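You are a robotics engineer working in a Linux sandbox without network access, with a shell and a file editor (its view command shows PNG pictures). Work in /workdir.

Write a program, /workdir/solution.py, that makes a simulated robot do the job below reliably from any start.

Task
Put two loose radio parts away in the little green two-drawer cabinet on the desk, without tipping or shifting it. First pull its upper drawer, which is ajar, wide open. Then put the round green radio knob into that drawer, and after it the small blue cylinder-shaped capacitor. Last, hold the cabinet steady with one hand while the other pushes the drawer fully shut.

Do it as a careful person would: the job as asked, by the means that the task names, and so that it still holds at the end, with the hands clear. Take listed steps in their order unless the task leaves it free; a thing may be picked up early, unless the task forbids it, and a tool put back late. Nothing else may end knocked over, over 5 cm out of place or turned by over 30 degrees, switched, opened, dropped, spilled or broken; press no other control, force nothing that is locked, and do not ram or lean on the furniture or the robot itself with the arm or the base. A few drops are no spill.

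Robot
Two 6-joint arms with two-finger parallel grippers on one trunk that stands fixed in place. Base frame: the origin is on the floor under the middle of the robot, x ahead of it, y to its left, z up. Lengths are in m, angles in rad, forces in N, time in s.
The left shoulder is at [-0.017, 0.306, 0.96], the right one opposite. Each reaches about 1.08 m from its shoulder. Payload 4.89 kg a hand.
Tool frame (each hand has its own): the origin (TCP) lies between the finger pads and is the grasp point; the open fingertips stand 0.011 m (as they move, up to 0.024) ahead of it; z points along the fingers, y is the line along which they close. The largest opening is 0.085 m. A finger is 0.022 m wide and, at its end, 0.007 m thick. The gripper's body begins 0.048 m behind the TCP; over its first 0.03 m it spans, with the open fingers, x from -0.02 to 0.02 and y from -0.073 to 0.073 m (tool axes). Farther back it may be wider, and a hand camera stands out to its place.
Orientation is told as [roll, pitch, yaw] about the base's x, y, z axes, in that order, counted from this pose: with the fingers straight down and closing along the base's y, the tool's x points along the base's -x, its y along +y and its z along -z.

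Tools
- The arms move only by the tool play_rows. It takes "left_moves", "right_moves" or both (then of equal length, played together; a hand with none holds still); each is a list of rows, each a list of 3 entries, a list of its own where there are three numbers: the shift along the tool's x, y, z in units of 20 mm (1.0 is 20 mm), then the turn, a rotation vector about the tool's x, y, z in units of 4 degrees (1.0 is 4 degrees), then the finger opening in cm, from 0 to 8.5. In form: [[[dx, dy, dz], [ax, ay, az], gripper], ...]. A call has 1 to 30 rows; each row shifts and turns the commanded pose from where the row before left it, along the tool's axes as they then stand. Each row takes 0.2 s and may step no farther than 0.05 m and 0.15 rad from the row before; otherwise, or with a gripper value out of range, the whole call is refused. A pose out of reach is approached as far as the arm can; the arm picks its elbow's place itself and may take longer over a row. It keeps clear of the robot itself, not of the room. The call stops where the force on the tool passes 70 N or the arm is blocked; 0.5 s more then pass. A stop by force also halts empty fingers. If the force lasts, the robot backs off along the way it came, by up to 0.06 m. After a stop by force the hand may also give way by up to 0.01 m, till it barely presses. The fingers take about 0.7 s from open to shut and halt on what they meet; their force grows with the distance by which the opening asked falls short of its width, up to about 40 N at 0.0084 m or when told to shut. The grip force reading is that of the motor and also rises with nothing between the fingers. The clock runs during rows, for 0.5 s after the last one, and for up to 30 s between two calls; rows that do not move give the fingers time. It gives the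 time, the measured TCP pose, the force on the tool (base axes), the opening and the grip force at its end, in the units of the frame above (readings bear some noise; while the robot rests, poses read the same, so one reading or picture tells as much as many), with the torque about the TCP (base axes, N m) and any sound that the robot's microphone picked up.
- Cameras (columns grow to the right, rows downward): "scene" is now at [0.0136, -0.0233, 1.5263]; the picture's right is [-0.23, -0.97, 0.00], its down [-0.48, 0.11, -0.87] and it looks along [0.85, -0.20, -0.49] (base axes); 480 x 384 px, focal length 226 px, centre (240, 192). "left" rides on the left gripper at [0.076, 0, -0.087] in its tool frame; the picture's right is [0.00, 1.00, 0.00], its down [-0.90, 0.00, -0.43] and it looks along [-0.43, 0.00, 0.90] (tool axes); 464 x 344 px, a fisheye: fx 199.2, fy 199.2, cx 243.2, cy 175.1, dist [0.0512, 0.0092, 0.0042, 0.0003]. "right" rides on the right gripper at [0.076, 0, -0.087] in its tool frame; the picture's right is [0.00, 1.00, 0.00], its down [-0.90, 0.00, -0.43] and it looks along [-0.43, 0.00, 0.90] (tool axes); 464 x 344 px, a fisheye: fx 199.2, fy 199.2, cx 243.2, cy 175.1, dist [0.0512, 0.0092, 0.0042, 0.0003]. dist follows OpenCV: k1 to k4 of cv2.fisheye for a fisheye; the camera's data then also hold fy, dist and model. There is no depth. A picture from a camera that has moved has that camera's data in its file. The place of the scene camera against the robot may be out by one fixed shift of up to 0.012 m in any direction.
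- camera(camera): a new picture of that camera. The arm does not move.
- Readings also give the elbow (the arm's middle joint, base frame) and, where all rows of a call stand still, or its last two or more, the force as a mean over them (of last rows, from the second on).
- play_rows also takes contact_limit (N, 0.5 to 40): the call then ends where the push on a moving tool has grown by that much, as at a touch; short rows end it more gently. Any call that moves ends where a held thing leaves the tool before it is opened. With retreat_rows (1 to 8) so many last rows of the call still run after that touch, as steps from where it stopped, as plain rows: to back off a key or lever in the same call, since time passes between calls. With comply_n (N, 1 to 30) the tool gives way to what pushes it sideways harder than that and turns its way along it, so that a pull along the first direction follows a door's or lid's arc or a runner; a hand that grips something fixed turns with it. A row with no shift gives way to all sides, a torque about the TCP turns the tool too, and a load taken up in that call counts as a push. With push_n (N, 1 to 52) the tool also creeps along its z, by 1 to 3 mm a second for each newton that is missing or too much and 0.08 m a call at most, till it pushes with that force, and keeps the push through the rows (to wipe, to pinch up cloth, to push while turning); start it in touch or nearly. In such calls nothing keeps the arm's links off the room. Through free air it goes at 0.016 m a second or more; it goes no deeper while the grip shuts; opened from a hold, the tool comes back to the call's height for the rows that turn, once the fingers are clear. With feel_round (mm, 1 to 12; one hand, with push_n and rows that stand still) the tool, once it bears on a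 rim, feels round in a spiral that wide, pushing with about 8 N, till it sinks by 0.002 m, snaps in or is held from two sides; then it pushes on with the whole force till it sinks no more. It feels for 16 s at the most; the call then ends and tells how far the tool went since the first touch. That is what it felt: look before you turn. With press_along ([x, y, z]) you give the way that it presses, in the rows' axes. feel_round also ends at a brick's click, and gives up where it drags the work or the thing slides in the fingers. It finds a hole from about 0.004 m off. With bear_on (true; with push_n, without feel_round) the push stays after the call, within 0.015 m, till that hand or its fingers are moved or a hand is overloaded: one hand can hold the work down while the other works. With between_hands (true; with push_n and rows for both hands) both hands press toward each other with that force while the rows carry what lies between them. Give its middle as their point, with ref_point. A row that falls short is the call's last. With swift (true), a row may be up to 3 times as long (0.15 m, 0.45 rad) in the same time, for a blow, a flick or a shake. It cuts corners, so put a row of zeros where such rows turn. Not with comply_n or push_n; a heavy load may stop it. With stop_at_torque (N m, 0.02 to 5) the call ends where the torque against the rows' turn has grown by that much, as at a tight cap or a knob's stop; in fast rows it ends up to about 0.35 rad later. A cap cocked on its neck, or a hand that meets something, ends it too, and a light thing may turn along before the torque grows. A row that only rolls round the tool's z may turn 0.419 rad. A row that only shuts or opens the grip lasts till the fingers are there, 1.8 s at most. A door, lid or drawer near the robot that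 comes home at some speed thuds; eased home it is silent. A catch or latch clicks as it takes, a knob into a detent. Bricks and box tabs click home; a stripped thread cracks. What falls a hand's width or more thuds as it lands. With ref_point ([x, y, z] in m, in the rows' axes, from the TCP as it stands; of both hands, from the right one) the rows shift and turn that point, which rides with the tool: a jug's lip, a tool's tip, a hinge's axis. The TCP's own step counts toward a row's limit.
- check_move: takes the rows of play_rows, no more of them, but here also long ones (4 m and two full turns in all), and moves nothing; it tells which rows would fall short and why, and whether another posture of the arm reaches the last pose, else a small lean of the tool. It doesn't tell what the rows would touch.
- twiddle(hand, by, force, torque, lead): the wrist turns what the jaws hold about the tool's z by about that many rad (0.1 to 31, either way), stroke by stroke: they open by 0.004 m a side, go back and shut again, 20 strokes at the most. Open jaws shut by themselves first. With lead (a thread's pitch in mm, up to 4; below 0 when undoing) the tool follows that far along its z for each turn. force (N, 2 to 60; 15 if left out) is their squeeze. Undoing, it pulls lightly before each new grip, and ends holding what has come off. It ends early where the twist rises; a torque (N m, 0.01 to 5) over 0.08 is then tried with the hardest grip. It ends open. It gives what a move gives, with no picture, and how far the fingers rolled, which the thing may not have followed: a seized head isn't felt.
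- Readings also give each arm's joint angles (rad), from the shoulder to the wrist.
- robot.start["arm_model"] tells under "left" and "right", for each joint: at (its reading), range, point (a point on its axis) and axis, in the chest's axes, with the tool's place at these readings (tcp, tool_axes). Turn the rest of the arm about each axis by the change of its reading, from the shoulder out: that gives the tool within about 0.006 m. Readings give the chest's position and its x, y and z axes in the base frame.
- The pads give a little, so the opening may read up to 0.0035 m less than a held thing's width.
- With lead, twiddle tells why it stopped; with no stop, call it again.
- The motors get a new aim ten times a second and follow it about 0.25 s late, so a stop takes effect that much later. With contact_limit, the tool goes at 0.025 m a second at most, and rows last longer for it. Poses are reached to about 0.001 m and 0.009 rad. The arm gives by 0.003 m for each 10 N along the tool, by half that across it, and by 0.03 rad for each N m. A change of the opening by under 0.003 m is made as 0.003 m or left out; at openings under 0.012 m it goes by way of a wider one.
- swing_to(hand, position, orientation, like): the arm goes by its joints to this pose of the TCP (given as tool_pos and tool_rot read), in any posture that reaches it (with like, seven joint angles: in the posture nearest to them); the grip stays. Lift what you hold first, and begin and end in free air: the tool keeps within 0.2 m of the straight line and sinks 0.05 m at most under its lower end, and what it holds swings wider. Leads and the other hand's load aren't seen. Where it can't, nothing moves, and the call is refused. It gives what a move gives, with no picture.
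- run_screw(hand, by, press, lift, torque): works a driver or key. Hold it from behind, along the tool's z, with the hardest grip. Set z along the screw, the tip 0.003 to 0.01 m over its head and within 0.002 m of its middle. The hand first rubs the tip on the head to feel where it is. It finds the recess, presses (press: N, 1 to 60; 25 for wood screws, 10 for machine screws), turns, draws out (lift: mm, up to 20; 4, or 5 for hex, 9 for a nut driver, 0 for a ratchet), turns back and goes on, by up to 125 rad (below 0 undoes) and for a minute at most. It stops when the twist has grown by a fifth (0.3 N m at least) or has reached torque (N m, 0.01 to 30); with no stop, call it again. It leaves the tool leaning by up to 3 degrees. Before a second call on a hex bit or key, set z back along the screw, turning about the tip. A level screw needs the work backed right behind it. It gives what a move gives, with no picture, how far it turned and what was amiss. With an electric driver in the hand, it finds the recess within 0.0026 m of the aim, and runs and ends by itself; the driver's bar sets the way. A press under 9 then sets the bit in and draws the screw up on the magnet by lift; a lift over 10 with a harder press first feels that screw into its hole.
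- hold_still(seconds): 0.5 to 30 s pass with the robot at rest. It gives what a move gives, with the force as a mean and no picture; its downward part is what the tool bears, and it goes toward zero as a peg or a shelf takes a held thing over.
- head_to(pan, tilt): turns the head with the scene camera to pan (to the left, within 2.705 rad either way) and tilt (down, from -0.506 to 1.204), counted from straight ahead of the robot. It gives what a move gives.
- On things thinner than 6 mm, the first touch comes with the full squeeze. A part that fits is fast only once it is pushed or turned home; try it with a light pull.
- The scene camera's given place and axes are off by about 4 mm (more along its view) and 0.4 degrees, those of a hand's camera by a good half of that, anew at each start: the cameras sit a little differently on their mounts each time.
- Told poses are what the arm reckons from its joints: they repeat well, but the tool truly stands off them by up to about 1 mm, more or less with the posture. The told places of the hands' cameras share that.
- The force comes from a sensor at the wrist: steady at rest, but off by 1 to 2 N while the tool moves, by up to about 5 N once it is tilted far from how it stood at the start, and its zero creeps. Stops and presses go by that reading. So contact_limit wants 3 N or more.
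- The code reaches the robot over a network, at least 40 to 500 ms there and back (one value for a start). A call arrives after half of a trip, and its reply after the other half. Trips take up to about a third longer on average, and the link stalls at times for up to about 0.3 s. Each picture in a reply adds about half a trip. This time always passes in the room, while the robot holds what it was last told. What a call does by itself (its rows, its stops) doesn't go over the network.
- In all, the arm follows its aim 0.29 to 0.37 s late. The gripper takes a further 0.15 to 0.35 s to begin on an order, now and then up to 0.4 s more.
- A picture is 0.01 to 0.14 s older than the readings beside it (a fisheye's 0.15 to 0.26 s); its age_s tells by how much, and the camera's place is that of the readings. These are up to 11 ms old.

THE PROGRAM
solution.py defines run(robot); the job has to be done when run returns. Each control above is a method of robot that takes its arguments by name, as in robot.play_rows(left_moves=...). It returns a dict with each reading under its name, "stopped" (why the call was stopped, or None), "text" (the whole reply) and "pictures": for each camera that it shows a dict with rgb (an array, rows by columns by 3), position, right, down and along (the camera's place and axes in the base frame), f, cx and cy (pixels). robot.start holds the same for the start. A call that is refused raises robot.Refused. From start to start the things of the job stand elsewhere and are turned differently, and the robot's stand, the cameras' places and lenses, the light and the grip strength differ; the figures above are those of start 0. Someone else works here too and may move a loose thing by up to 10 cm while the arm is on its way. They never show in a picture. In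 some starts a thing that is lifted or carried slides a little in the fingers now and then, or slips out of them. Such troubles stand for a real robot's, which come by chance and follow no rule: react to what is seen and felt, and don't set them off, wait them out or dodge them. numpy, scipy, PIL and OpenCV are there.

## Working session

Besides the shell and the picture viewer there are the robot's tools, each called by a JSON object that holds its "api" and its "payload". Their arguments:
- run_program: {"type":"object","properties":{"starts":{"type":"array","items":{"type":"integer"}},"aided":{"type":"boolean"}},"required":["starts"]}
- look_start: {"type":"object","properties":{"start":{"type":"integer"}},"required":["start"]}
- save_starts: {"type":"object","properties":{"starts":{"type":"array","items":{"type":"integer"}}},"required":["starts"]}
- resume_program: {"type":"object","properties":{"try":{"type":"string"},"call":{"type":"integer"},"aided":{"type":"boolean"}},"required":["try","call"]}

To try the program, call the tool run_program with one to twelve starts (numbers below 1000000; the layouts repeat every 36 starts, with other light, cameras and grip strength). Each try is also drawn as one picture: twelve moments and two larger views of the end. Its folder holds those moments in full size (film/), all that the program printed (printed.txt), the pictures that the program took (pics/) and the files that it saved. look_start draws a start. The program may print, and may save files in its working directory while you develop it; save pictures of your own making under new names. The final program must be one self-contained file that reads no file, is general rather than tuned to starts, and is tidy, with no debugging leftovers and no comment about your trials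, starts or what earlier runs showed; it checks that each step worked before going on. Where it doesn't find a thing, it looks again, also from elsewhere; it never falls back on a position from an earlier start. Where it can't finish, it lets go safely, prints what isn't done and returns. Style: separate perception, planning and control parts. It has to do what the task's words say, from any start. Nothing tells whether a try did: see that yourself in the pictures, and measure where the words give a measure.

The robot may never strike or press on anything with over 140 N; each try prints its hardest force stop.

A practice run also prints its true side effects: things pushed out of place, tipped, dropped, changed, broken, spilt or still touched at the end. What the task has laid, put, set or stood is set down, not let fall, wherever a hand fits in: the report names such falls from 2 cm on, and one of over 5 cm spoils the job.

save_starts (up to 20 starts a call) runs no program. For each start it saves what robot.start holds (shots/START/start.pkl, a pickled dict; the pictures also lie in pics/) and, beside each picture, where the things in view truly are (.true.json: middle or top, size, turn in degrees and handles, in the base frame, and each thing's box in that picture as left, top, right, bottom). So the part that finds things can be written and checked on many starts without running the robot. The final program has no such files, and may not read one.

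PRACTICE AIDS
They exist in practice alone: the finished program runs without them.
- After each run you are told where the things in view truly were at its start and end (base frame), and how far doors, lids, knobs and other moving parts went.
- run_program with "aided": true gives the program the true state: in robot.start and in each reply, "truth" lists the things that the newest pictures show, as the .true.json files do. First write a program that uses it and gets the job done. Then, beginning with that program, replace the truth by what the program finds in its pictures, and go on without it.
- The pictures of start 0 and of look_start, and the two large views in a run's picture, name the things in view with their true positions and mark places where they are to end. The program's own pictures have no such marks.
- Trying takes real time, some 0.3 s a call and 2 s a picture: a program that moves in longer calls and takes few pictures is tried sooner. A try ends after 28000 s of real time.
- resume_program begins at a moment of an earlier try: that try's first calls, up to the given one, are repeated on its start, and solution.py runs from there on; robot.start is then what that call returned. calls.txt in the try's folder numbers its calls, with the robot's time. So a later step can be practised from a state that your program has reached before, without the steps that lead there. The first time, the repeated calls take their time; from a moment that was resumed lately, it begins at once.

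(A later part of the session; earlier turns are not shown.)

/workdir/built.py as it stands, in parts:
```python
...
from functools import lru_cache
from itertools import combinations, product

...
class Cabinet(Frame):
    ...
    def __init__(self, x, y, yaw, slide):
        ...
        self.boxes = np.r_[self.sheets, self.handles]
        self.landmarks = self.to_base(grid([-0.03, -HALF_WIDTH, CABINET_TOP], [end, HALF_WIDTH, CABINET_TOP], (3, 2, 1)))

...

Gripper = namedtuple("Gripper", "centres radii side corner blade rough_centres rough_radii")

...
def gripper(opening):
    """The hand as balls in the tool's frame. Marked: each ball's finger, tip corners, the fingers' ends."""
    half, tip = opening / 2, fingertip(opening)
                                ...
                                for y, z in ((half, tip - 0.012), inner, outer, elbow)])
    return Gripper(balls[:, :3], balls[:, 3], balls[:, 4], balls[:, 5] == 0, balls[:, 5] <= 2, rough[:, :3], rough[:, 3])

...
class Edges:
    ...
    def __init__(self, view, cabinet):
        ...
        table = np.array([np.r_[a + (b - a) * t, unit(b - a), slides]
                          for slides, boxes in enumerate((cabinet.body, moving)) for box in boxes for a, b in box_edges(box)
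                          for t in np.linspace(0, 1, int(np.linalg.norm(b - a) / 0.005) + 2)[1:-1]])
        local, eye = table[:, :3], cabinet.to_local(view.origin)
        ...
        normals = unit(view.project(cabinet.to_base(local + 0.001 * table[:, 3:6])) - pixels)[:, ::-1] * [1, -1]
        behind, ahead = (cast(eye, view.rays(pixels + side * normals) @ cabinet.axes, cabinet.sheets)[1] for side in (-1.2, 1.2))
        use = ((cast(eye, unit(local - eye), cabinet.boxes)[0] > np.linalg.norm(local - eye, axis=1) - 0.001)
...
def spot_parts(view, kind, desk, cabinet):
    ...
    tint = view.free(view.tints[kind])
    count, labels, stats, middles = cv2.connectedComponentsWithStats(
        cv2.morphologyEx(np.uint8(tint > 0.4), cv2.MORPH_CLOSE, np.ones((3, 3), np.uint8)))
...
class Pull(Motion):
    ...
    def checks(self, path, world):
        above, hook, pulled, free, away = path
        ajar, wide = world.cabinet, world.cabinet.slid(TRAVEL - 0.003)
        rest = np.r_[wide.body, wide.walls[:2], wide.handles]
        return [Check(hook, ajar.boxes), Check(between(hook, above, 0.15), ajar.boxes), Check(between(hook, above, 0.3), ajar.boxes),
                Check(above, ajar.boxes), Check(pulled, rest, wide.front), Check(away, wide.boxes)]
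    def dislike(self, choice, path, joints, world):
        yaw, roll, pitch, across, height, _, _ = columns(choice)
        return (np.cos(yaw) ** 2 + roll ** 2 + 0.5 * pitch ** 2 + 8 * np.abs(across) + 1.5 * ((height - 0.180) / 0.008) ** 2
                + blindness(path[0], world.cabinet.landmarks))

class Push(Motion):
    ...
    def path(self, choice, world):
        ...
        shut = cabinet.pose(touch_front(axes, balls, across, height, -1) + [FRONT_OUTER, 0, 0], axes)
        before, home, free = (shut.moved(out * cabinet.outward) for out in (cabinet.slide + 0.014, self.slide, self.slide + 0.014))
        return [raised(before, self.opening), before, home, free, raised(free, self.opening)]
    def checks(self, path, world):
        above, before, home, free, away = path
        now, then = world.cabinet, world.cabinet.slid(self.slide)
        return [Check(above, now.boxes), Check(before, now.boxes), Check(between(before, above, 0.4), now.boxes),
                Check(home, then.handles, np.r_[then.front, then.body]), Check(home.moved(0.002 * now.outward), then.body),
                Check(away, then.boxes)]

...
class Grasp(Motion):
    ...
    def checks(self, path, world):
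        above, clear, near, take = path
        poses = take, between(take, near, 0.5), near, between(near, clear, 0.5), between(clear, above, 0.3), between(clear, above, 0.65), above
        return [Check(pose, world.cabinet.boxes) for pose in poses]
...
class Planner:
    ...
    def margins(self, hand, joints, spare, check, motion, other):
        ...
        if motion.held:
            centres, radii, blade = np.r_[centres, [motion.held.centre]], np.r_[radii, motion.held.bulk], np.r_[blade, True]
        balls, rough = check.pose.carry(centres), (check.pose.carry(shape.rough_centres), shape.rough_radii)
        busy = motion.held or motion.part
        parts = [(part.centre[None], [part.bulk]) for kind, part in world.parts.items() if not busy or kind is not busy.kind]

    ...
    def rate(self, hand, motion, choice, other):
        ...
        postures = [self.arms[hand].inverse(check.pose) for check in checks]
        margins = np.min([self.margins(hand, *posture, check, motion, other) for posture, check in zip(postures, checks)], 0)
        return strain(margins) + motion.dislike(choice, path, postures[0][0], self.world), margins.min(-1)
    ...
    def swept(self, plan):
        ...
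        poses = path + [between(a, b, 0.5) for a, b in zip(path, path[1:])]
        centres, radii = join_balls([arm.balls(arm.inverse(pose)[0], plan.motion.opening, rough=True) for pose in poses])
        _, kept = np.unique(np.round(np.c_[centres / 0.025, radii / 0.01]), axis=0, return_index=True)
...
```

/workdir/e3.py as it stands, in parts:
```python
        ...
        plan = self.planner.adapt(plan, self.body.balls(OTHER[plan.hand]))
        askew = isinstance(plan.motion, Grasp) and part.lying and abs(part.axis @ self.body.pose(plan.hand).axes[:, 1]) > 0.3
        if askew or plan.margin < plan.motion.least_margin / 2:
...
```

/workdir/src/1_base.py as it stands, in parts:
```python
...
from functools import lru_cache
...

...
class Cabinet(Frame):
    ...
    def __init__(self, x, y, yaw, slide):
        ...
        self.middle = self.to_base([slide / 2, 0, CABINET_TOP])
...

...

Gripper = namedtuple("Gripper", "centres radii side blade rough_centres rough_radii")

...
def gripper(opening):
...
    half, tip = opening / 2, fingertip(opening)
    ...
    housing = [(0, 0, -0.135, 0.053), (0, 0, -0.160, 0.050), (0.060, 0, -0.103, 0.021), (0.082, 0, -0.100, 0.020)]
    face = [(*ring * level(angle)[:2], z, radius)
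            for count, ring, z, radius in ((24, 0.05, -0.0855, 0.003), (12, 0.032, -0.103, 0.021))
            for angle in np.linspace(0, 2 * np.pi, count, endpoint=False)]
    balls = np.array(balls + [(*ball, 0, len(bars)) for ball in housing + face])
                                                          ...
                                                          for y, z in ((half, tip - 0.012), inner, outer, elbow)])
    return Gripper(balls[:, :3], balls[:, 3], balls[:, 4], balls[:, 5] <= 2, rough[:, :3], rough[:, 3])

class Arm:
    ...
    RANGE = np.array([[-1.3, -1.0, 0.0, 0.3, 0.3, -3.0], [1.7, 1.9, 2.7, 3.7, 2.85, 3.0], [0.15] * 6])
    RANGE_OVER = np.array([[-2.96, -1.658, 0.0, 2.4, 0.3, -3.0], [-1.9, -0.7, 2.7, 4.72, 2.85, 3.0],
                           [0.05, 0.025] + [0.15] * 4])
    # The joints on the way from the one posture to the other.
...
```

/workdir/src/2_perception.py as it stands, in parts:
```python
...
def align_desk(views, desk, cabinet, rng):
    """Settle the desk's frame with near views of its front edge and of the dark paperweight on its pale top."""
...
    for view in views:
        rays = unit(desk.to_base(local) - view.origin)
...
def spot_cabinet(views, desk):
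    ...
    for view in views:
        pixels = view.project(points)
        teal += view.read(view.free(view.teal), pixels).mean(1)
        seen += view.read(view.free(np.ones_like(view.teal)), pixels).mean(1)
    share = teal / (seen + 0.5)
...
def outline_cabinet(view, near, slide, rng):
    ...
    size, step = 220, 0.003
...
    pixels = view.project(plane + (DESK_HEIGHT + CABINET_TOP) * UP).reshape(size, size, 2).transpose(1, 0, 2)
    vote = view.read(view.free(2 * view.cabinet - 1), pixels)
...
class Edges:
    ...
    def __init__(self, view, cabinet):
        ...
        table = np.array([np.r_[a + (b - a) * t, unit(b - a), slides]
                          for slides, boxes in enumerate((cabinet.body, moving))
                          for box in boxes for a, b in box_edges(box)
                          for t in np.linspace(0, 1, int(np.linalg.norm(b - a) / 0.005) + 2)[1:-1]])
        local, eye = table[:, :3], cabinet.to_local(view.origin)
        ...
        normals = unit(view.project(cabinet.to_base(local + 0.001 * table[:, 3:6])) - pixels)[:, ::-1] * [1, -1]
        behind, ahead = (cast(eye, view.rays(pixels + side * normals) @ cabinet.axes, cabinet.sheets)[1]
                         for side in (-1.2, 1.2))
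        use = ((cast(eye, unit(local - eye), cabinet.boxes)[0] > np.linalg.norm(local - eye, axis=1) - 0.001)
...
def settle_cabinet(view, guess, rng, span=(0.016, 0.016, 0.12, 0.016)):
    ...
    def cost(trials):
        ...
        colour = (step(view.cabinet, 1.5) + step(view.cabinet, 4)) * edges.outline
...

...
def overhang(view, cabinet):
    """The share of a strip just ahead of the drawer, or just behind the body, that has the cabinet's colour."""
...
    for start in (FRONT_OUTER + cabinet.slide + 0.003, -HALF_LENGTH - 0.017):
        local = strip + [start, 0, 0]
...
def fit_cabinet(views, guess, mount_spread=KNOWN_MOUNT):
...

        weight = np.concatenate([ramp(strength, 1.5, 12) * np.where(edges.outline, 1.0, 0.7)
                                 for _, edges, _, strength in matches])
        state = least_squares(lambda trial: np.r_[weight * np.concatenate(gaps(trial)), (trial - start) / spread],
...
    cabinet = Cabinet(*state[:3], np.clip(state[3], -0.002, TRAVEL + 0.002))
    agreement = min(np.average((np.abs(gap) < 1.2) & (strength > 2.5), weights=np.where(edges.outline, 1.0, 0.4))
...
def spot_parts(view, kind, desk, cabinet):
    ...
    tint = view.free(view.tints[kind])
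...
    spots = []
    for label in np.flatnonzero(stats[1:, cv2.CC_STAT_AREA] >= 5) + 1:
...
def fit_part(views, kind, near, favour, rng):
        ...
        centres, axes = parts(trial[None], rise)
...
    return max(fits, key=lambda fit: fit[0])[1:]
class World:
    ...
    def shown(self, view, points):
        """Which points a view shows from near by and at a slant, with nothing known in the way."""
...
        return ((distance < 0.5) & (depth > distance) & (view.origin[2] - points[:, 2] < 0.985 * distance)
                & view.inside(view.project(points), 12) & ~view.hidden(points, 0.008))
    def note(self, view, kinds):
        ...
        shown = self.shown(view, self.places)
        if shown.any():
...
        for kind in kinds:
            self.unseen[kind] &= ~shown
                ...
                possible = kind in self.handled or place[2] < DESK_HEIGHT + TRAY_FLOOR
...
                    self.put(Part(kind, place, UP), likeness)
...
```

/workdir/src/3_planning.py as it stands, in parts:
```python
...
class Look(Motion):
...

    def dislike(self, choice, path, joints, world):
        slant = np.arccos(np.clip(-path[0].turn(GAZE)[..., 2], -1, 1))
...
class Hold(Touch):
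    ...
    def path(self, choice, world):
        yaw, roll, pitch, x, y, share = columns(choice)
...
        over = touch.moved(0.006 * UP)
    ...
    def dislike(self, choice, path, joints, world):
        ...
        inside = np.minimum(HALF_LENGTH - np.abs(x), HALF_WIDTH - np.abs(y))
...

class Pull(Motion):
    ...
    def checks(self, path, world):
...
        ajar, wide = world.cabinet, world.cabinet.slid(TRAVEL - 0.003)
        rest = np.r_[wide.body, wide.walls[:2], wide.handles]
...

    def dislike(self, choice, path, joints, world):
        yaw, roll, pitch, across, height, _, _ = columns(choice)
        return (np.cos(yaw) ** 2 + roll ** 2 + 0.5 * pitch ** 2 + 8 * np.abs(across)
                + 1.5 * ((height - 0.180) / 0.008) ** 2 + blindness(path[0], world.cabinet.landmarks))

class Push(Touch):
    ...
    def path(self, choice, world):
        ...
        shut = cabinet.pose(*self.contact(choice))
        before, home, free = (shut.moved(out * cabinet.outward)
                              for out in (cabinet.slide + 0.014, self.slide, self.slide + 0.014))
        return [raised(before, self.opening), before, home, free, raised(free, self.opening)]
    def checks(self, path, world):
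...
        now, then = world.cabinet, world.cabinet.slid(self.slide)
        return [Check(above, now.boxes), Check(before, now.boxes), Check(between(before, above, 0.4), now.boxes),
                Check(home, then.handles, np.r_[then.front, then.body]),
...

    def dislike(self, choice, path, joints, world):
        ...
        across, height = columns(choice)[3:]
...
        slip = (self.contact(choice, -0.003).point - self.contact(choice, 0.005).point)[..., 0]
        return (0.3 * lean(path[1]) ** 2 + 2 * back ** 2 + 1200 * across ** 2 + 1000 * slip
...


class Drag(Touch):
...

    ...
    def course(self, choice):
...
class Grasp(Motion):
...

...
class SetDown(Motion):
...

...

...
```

```bash
cd /workdir; cp -r src src_bak_2230; cat > e7.py <<'EOF'
from ed import *
# ---- base
sub(1,'''        self.landmarks = self.to_base(grid([-0.03, -HALF_WIDTH, CABINET_TOP], [end, HALF_WIDTH, CABINET_TOP], (3, 2, 1)))''',
'''        self.landmarks = self.to_base(grid([-0.03, -HALF_WIDTH, 0], [end, HALF_WIDTH, 0], (3, 2, 1)) + CABINET_TOP * UP)''')
sub(1,'''    face = [(*ring * level(angle)[:2], z, radius) for count, ring, z, radius in ((24, 0.05, -0.0855, 0.003), (12, 0.032, -0.103, 0.021))
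''','''    face = [(*ring * level(angle)[:2], z, radius)
            for count, ring, z, radius in ((24, 0.05, -0.0855, 0.003), (12, 0.032, -0.103, 0.021))
''')
sub(1,'"centres radii side corner blade rough_centres rough_radii"','"centres radii side blade rough_centres rough_radii"')
sub(1,'balls[:, 4], balls[:, 5] == 0, balls[:, 5] <= 2,','balls[:, 4], balls[:, 5] <= 2,')
sub(1,'''"""The hand as balls in the tool's frame. Marked: each ball's finger, tip corners, the fingers' ends."""''',
'''"""The hand as balls in the tool's frame, finely and roughly. Marked: each ball's finger, and the fingers' ends."""''')
sub(1,'''[-1.9, -0.7, 2.7, 4.72, 2.85, 3.0], [0.05, 0.025] + [0.15] * 4])''','''[-1.9, -0.7, 2.7, 4.72, 2.85, 3.0],
                           [0.05, 0.025] + [0.15] * 4])''')
# ---- perception
sub(2,'''    rim, around = grid([-0.012, -0.5, 0], [0.012, 0.2, 0], (12, 40, 1)), grid([0.39, -0.08, 0], [0.55, 0.01, 0], (40, 24, 1))
    weight, local = Frame(*desk.to_base(WEIGHT_PLACE)[:2], desk.yaw + WEIGHT_YAW), np.r_[rim, around]
    patches = []
''','''    local = np.r_[grid([-0.012, -0.5, 0], [0.012, 0.2, 0], (12, 40, 1)),
                  grid([0.39, -0.08, 0], [0.55, 0.01, 0], (40, 24, 1))]
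    weight, patches = Frame(*desk.to_base(WEIGHT_PLACE)[:2], desk.yaw + WEIGHT_YAW), []
''')
sub(2,'''    plane = near * [1, 1, 0] + (grid([0, 0, 0], [size - 1, size - 1, 0], (size, size, 1)) - [size / 2, size / 2, 0]) * step
''','''    cells = grid([0, 0, 0], [size - 1, size - 1, 0], (size, size, 1)) - [size / 2, size / 2, 0]
    plane = near * [1, 1, 0] + cells * step
''')
sub(2,'''                          for slides, boxes in enumerate((cabinet.body, moving)) for box in boxes for a, b in box_edges(box)
''','''                          for slides, boxes in enumerate((cabinet.body, moving))
                          for box in boxes for a, b in box_edges(box)
''')
sub(2,'''cabinet.sheets)[1] for side in (-1.2, 1.2))''','''cabinet.sheets)[1]
                         for side in (-1.2, 1.2))''')
sub(2,'''        return 0.01 * (((trials - guess.state) / span) ** 2).sum(1) - (colour + np.tanh(np.abs(step(relief, 1.2)))).mean(1)''',
'''        match = (colour + np.tanh(np.abs(step(relief, 1.2)))).mean(1)
        return 0.01 * (((trials - guess.state) / span) ** 2).sum(1) - match''')
sub(2,'''    strip, eye, shares = grid([0, -0.045, FRONT_TOP], [0.009, 0.045, FRONT_TOP], (4, 12, 1)), cabinet.to_local(view.origin), []
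''','''    strip = grid([0, -0.045, FRONT_TOP], [0.009, 0.045, FRONT_TOP], (4, 12, 1))
    eye, shares = cabinet.to_local(view.origin), []
''')
sub(2,'''        pixels, beside = view.project(points), np.isinf(cast(eye, unit(local - eye), cabinet.boxes + [[-0.001], [0.001]])[0])
''','''        pixels = view.project(points)
        beside = np.isinf(cast(eye, unit(local - eye), cabinet.boxes + [[-0.001], [0.001]])[0])
''')
between(2,'        weight = np.concatenate([ramp(strength','    cabinet = Cabinet(*state[:3], np.clip(state[3], -0.002','''        weight = np.concatenate([ramp(strength, 1.5, 12) * np.where(edges.outline, 1.0, 0.7)
                                 for _, edges, _, strength in matches])
        state = least_squares(lambda trial: np.r_[weight * np.concatenate(gaps(trial)), (trial - start) / spread],
                              state, loss="soft_l1", f_scale=reach / 6, x_scale=spread, xtol=1e-4, ftol=1e-4).x
''')
between(2,'    count, labels, stats, middles =','    spots = []','''    mask = np.uint8(cv2.GaussianBlur(tint, (0, 0), 0.8) > 0.35)
    mask = cv2.morphologyEx(mask, cv2.MORPH_CLOSE, np.ones((3, 3), np.uint8))
    _, labels, stats, middles = cv2.connectedComponentsWithStats(mask)
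''')
sub(2,'''        fits.append((favour * (rise == kind.rests[0]) - cost, Part(kind, centres[0], axes[0]), overlap(trial[None], rise)[-1, 0]))''',
'''        merit = favour * (rise == kind.rests[0]) - cost
        fits.append((merit, Part(kind, centres[0], axes[0]), overlap(trial[None], rise)[-1, 0]))''')
between(2,'        eye, distance = self.cabinet.to_local(view.origin)','        return ((distance < 0.5)','''        rays, distance = unit(points - view.origin), np.linalg.norm(points - view.origin, axis=1)
        things = (self.cabinet, self.cabinet.sheets + [[-0.004], [0.004]]), (self.desk, KEEP_OUT)
        depth = np.minimum(*(cast(frame.to_local(view.origin), rays @ frame.axes, boxes)[0] for frame, boxes in things))
''')
between(2,'        patches = view.project(self.places[shown, None]','        for kind in kinds:','''        if shown.any():
            patch = grid([-0.025, -0.025, -0.01], [0.025, 0.025, -0.01], (9, 9, 1))
            pixels = view.project(self.places[shown, None] + patch)
            even = np.ptp(view.read(view.light, pixels), axis=1) < 0.25
            self.bare[shown] = even & (view.read(view.pale, pixels).min(1) > 0.5)
''')
sub(2,'''                if possible and likeness > self.trust.get(kind, 0) and (np.linalg.norm(self.lookalikes[kind] - place, axis=1) > 0.02).all():''',
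'''                ruled_out = (np.linalg.norm(self.lookalikes[kind] - place, axis=1) < 0.02).any()
                if possible and not ruled_out and likeness > self.trust.get(kind, 0):''')
# ---- planning
sub(3,'''        touch = world.cabinet.pose(*self.resting_on(np.stack([x, y, np.full_like(x, CABINET_TOP)], -1), orient(yaw, roll, pitch)))''',
'''        place = np.stack([x, y, np.full_like(x, CABINET_TOP)], -1)
        touch = world.cabinet.pose(*self.resting_on(place, orient(yaw, roll, pitch)))''')
sub(3,'''        return 0.3 * lean(path[2]) ** 2 + 5 * np.exp(-inside / 0.008) + 2 * np.hypot(x - self.aim, y) + 30 * self.opening''',
'''        return (0.3 * lean(path[2]) ** 2 + 5 * np.exp(-inside / 0.008) + 2 * np.hypot(x - self.aim, y)
                + 30 * self.opening)''')
sub(3,'        above, hook, pulled, free, away = path\n','        above, hook, pulled, _, away = path\n')
between(3,'        return [Check(hook, ajar.boxes),','    def dislike','''        way_in = [Check(between(hook, above, share), ajar.boxes) for share in (0, 0.15, 0.3, 1)]
        return [*way_in, Check(pulled, rest, wide.front), Check(away, wide.boxes)]

''')
sub(3,'''8 * np.abs(across) + 1.5 * ((height - 0.180) / 0.008) ** 2
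                + blindness''','''8 * np.abs(across)
                + 1.5 * ((height - 0.180) / 0.008) ** 2 + blindness''')
sub(3,'''        before, home, free = (shut.moved(out * cabinet.outward) for out in''','''        before, home, free = (shut.moved(out * cabinet.outward)
                              for out in''')
sub(3,'        above, before, home, free, away = path\n','        above, before, home, _, away = path\n')
sub(3,'''np.r_[then.front, then.body]), Check(home.moved(0.002 * now.outward), then.body),
                Check(away, then.boxes)]''','''np.r_[then.front, then.body]),
                Check(home.moved(0.002 * now.outward), then.body), Check(away, then.boxes)]''')
between(3,'        slip = (self.contact(choice, -0.003)','class Drag','''        # How much farther the hand would go, were it to slide off an edge of the front.
        slip = (self.contact(choice, -0.003).point - self.contact(choice, 0.005).point)[..., 0]
        return (0.3 * lean(path[1]) ** 2 + 2 * back ** 2 + 1200 * across ** 2 + 1000 * slip
                + 20 * np.abs(height - 0.172) + 30 * self.opening + blindness(path[0], world.cabinet.landmarks))


''')
sub(3,'The arm is at full stretch, so the path is laid out in its joints.','The arm is at full stretch, so this is laid out in its joints.')
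sub(3,'''"""A function that gives the pose at a stage of the drag (0 to 1), with the fingertip that far over the part's top."""''',
'''"""The first touch, and the pose as a function of the drag's stage (0 to 1) and the height over the part."""''')
sub(3,'''        poses = take, between(take, near, 0.5), near, between(near, clear, 0.5), between(clear, above, 0.3), between(clear, above, 0.65), above''',
'''        poses = [take, between(take, near, 0.5), near, between(near, clear, 0.5),
                 *(between(clear, above, share) for share in (0.3, 0.65, 1))]''')
between(3,'        half = np.abs(off) + part.kind.grip_width / 2','    def held_part','''        # Where the first finger meets the part, and how far under its top.
        half, (_, tilt, down) = np.abs(off) + part.kind.grip_width / 2, columns(take.axes[..., 2, :])
        tip = take.point[..., 2] + np.sign(off) * half * tilt + fingertip(2 * half) * down
        bite = part.top - tip + 0.008 * np.abs(np.sin(pitch))
        return (pitch ** 2 + askew + 10 * np.abs(roll) + 200 * np.abs(aside) + 80 * np.abs(off)
                + 5000 * np.maximum(0.004 - bite, 0) + 0.2 * (1 - share) + 0.5 * back + 0.2 * sight[0] + sight[1])

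''')
sub(3,'''            cost += 100 * np.maximum(0.01 - gap, 0) + 4 * np.exp(-(np.hypot(x - FRONT_INNER - cabinet.slide / 2, y) / 0.018) ** 2)''',
'''            off_middle = np.hypot(x - FRONT_INNER - cabinet.slide / 2, y)
            cost += 100 * np.maximum(0.01 - gap, 0) + 4 * np.exp(-(off_middle / 0.018) ** 2)''')
sub(3,'''        stops += rng.uniform(0, 1, (240, 1)) ** 2 * (np.r_[0, -0.8, 0.8, 0, 0, 0] + rng.normal(size=(240, 6)) * [0.4, 0.3, 0.4, 0.6, 0.5, 0.8])''',
'''        reach = rng.uniform(0, 1, (240, 1)) ** 2
        stops += reach * rng.normal([0, -0.8, 0.8, 0, 0, 0], [0.4, 0.3, 0.4, 0.6, 0.5, 0.8], (240, 6))''')
sub(3,'''            centres, radii, blade = np.r_[centres, [motion.held.centre]], np.r_[radii, motion.held.bulk], np.r_[blade, True]''',
'''            centres, radii = join_balls([(centres, radii), (motion.held.centre[None], [motion.held.bulk])])
            blade = np.r_[blade, True]''')
sub(3,''' for kind, part in world.parts.items() if not busy or kind is not busy.kind]''',''' for kind, part in world.parts.items()
                 if not busy or kind is not busy.kind]''')
sub(3,'''check, motion, other) for posture, check in zip(postures, checks)], 0)''','''check, motion, other)
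                          for posture, check in zip(postures, checks)], 0)''')
sub(3,'''plan.motion.opening, rough=True) for pose in poses])''','''plan.motion.opening, rough=True)
                                     for pose in poses])''')
sub(3,'''        nobody, holds, pairs = (np.full((1, 3), 9.0), np.zeros(1)), [Hold(opening, aim) for opening in Touch.OPENINGS], []''',
'''        nobody = np.full((1, 3), 9.0), np.zeros(1)
        holds, pairs = [Hold(opening, aim) for opening in Touch.OPENINGS], []''')
# ---- control
sub(4,'''        self.arms = {hand: Arm(robot.start["arm_model"][hand], np.array(robot.start["chest position"])) for hand in HANDS}''',
'''        chest = np.array(robot.start["chest position"])
        self.arms = {hand: Arm(robot.start["arm_model"][hand], chest) for hand in HANDS}''')
sub(4,'''        return View(picture, join_balls([self.balls(hand, rough=False) for hand in HANDS])).remounted(self.mounts[camera])''',
'''        balls = join_balls([self.balls(hand, rough=False) for hand in HANDS])
        return View(picture, balls).remounted(self.mounts[camera])''')
sub(4,'''position=pose.point.tolist(), orientation=orientation.tolist(),
                                               like=''','''position=pose.point.tolist(),
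                                               orientation=orientation.tolist(), like=''')
sub(4,'''(turn_between(a, b) / ROW_TURN).tolist(), 100 * self.orders[hand]]
                for a, b in''','''(turn_between(a, b) / ROW_TURN).tolist(),
                 100 * self.orders[hand]] for a, b in''')
between(4,'        return self.play(hand, [Pose(start.point + share * shift','    def miss(','''        poses = [Pose(start.point + share * shift, start.axes @ Rotation.from_rotvec(share * turn).as_matrix())
                 for share in np.linspace(0, 1, count + 1)[1:]]
        return self.play(hand, poses, **options)

''')
sub(4,'''        poses = self.planner.route(hand, body.joints(hand), joints, Carry(body.width(hand), self.body.held[hand]), body.balls(OTHER[hand]))''',
'''        carry = Carry(body.width(hand), body.held[hand])
        poses = self.planner.route(hand, body.joints(hand), joints, carry, body.balls(OTHER[hand]))''')
sub(4,'        if not self.body.held[hand]:\n            body.orders','        if not body.held[hand]:\n            body.orders')
# ---- job
sub(5,'''        askew = isinstance(plan.motion, Grasp) and part.lying and abs(part.axis @ self.body.pose(plan.hand).axes[:, 1]) > 0.3''',
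'''        closing = self.body.pose(plan.hand).axes[:, 1]
        askew = isinstance(plan.motion, Grasp) and part.lying and abs(part.axis @ closing) > 0.3''')
sub(5,'Push the drawer in to this slide while the other hand holds the cabinet. Gives whether it was felt to come home.','Push the drawer in to this slide while the other hand holds the cabinet. Gives whether it came home.')
sub(5,'A plan to draw a part nearer with the drawer this far out, or None. Only the right arm has room to turn over.','A plan to draw a part nearer with the drawer this far out, or None.')
sub(5,'''        drags = [Drag(opening, part, self.body.arms[hand], over) for over in {False, hand == "right"} for opening in Touch.OPENINGS]''',
'''        postures = (False, True) if hand == "right" else (False,)  # only the right arm has room to turn over
        drags = [Drag(opening, part, self.body.arms[hand], over) for over in postures for opening in Touch.OPENINGS]''')
sub(5,'''            return min(filter(None, (self.pilot.plan(hand, motion) for hand in HANDS)), key=lambda plan: plan.cost, default=None)''',
'''            plans = [self.pilot.plan(hand, motion) for hand in HANDS]
        return min(filter(None, plans), key=lambda plan: plan.cost, default=None)''')
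sub(5,'Put the held part on a free place of the desk that is handy for the hand that best reaches into the drawer.','Put the held part on a free place of the desk, handy for the hand that best reaches into the drawer.')
sub(5,'held, pose, self.body.held[hand] = self.body.held[hand], body.pose(hand), None','held, pose, body.held[hand] = body.held[hand], body.pose(hand), None')
sub(5,'''        world, pilot = self.world, self.pilot
        self.open_drawer()''','''        world = self.world
        self.open_drawer()''')
between(5,'def run(robot):',None,'''def run(robot):
    try:
        job = Job(robot)
    except Trouble as trouble:
        print(f"Nothing is done: {trouble}.")
        return
    steps = {"measure the cabinet": job.study_cabinet,
             "open the drawer": job.open_drawer,
             "put the knob in": lambda: job.put_away(KNOB),
             "put the capacitor in": lambda: job.put_away(CAPACITOR),
             "shut the drawer": job.shut_drawer}
    ending = {"set down what is held": job.let_go, "take the hands clear": job.withdraw}
    left = list(dropwhile(lambda name: job.attempt(steps[name]), steps))
    left += [name for name, step in ending.items() if not job.attempt(step)]
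    print("Not done: " + ", ".join(left) + "." if left else "Done: both parts are in the drawer, and it is shut.")
''')
sub(1,'from itertools import combinations, product','from itertools import combinations, dropwhile, product')
EOF
python e7.py && python build.py final; awk 'length>120{print FILENAME":"FNR": "$0}' src/[1-5]_*.py; grep -n "corner\b" src/*.py t_*.py | head
```

```text
2069 lines
src/1_base.py:31:# left from the cupboard's inner end, z up from the top. Boxes are (low corner, high corner).
src/1_base.py:191:        """The most that a corner of the body or the drawer's front differs between two findings."""
```

```bash
cd /workdir; export OMP_NUM_THREADS=1 OPENBLAS_NUM_THREADS=1; python - <<'EOF'
import numpy as np
r=np.random.default_rng(20261229); s=r.choice(np.arange(100,999999),120,replace=False)
open('draw.txt','w').write('\n'.join(' '.join(map(str,s[i:i+12])) for i in range(0,120,12))+'\n')
print(s[:12].tolist(), (s[:12]%36).tolist())
EOF
timeout 280 python t_plan.py 3 2>&1 | tail -5; timeout 200 python t_dbg.py 028_start22:4 | head -1; grep -c "_log\|pickle" solution.py
```

```text
[133814, 107562, 574213, 632358, 113810, 2995, 296844, 528476, 344707, 839261, 378111, 180471] [2, 30, 13, 18, 14, 7, 24, 32, 7, 29, 3, 3]
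    last=min((P.plan(x,S.SetDown(S.Part(S.CAPACITOR,.02*S.UP,-S.UP)),rest[S.OTHER[x]]) for x in S.HANDS),key=lambda p:p.cost)
  File "/workdir/t_plan.py", line 29, in <genexpr>
    last=min((P.plan(x,S.SetDown(S.Part(S.CAPACITOR,.02*S.UP,-S.UP)),rest[S.OTHER[x]]) for x in S.HANDS),key=lambda p:p.cost)
                       ~~~~~~~~~^^^^^^^^^^^^^^^^^^^^^^^^^^^^^^^^^^^^
TypeError: SetDown.__init__() missing 1 required positional argument: 'width'
028_start22:4 [(np.float64(1.0), array([ 1.0732, -0.2512,  0.7435]))]
0
```

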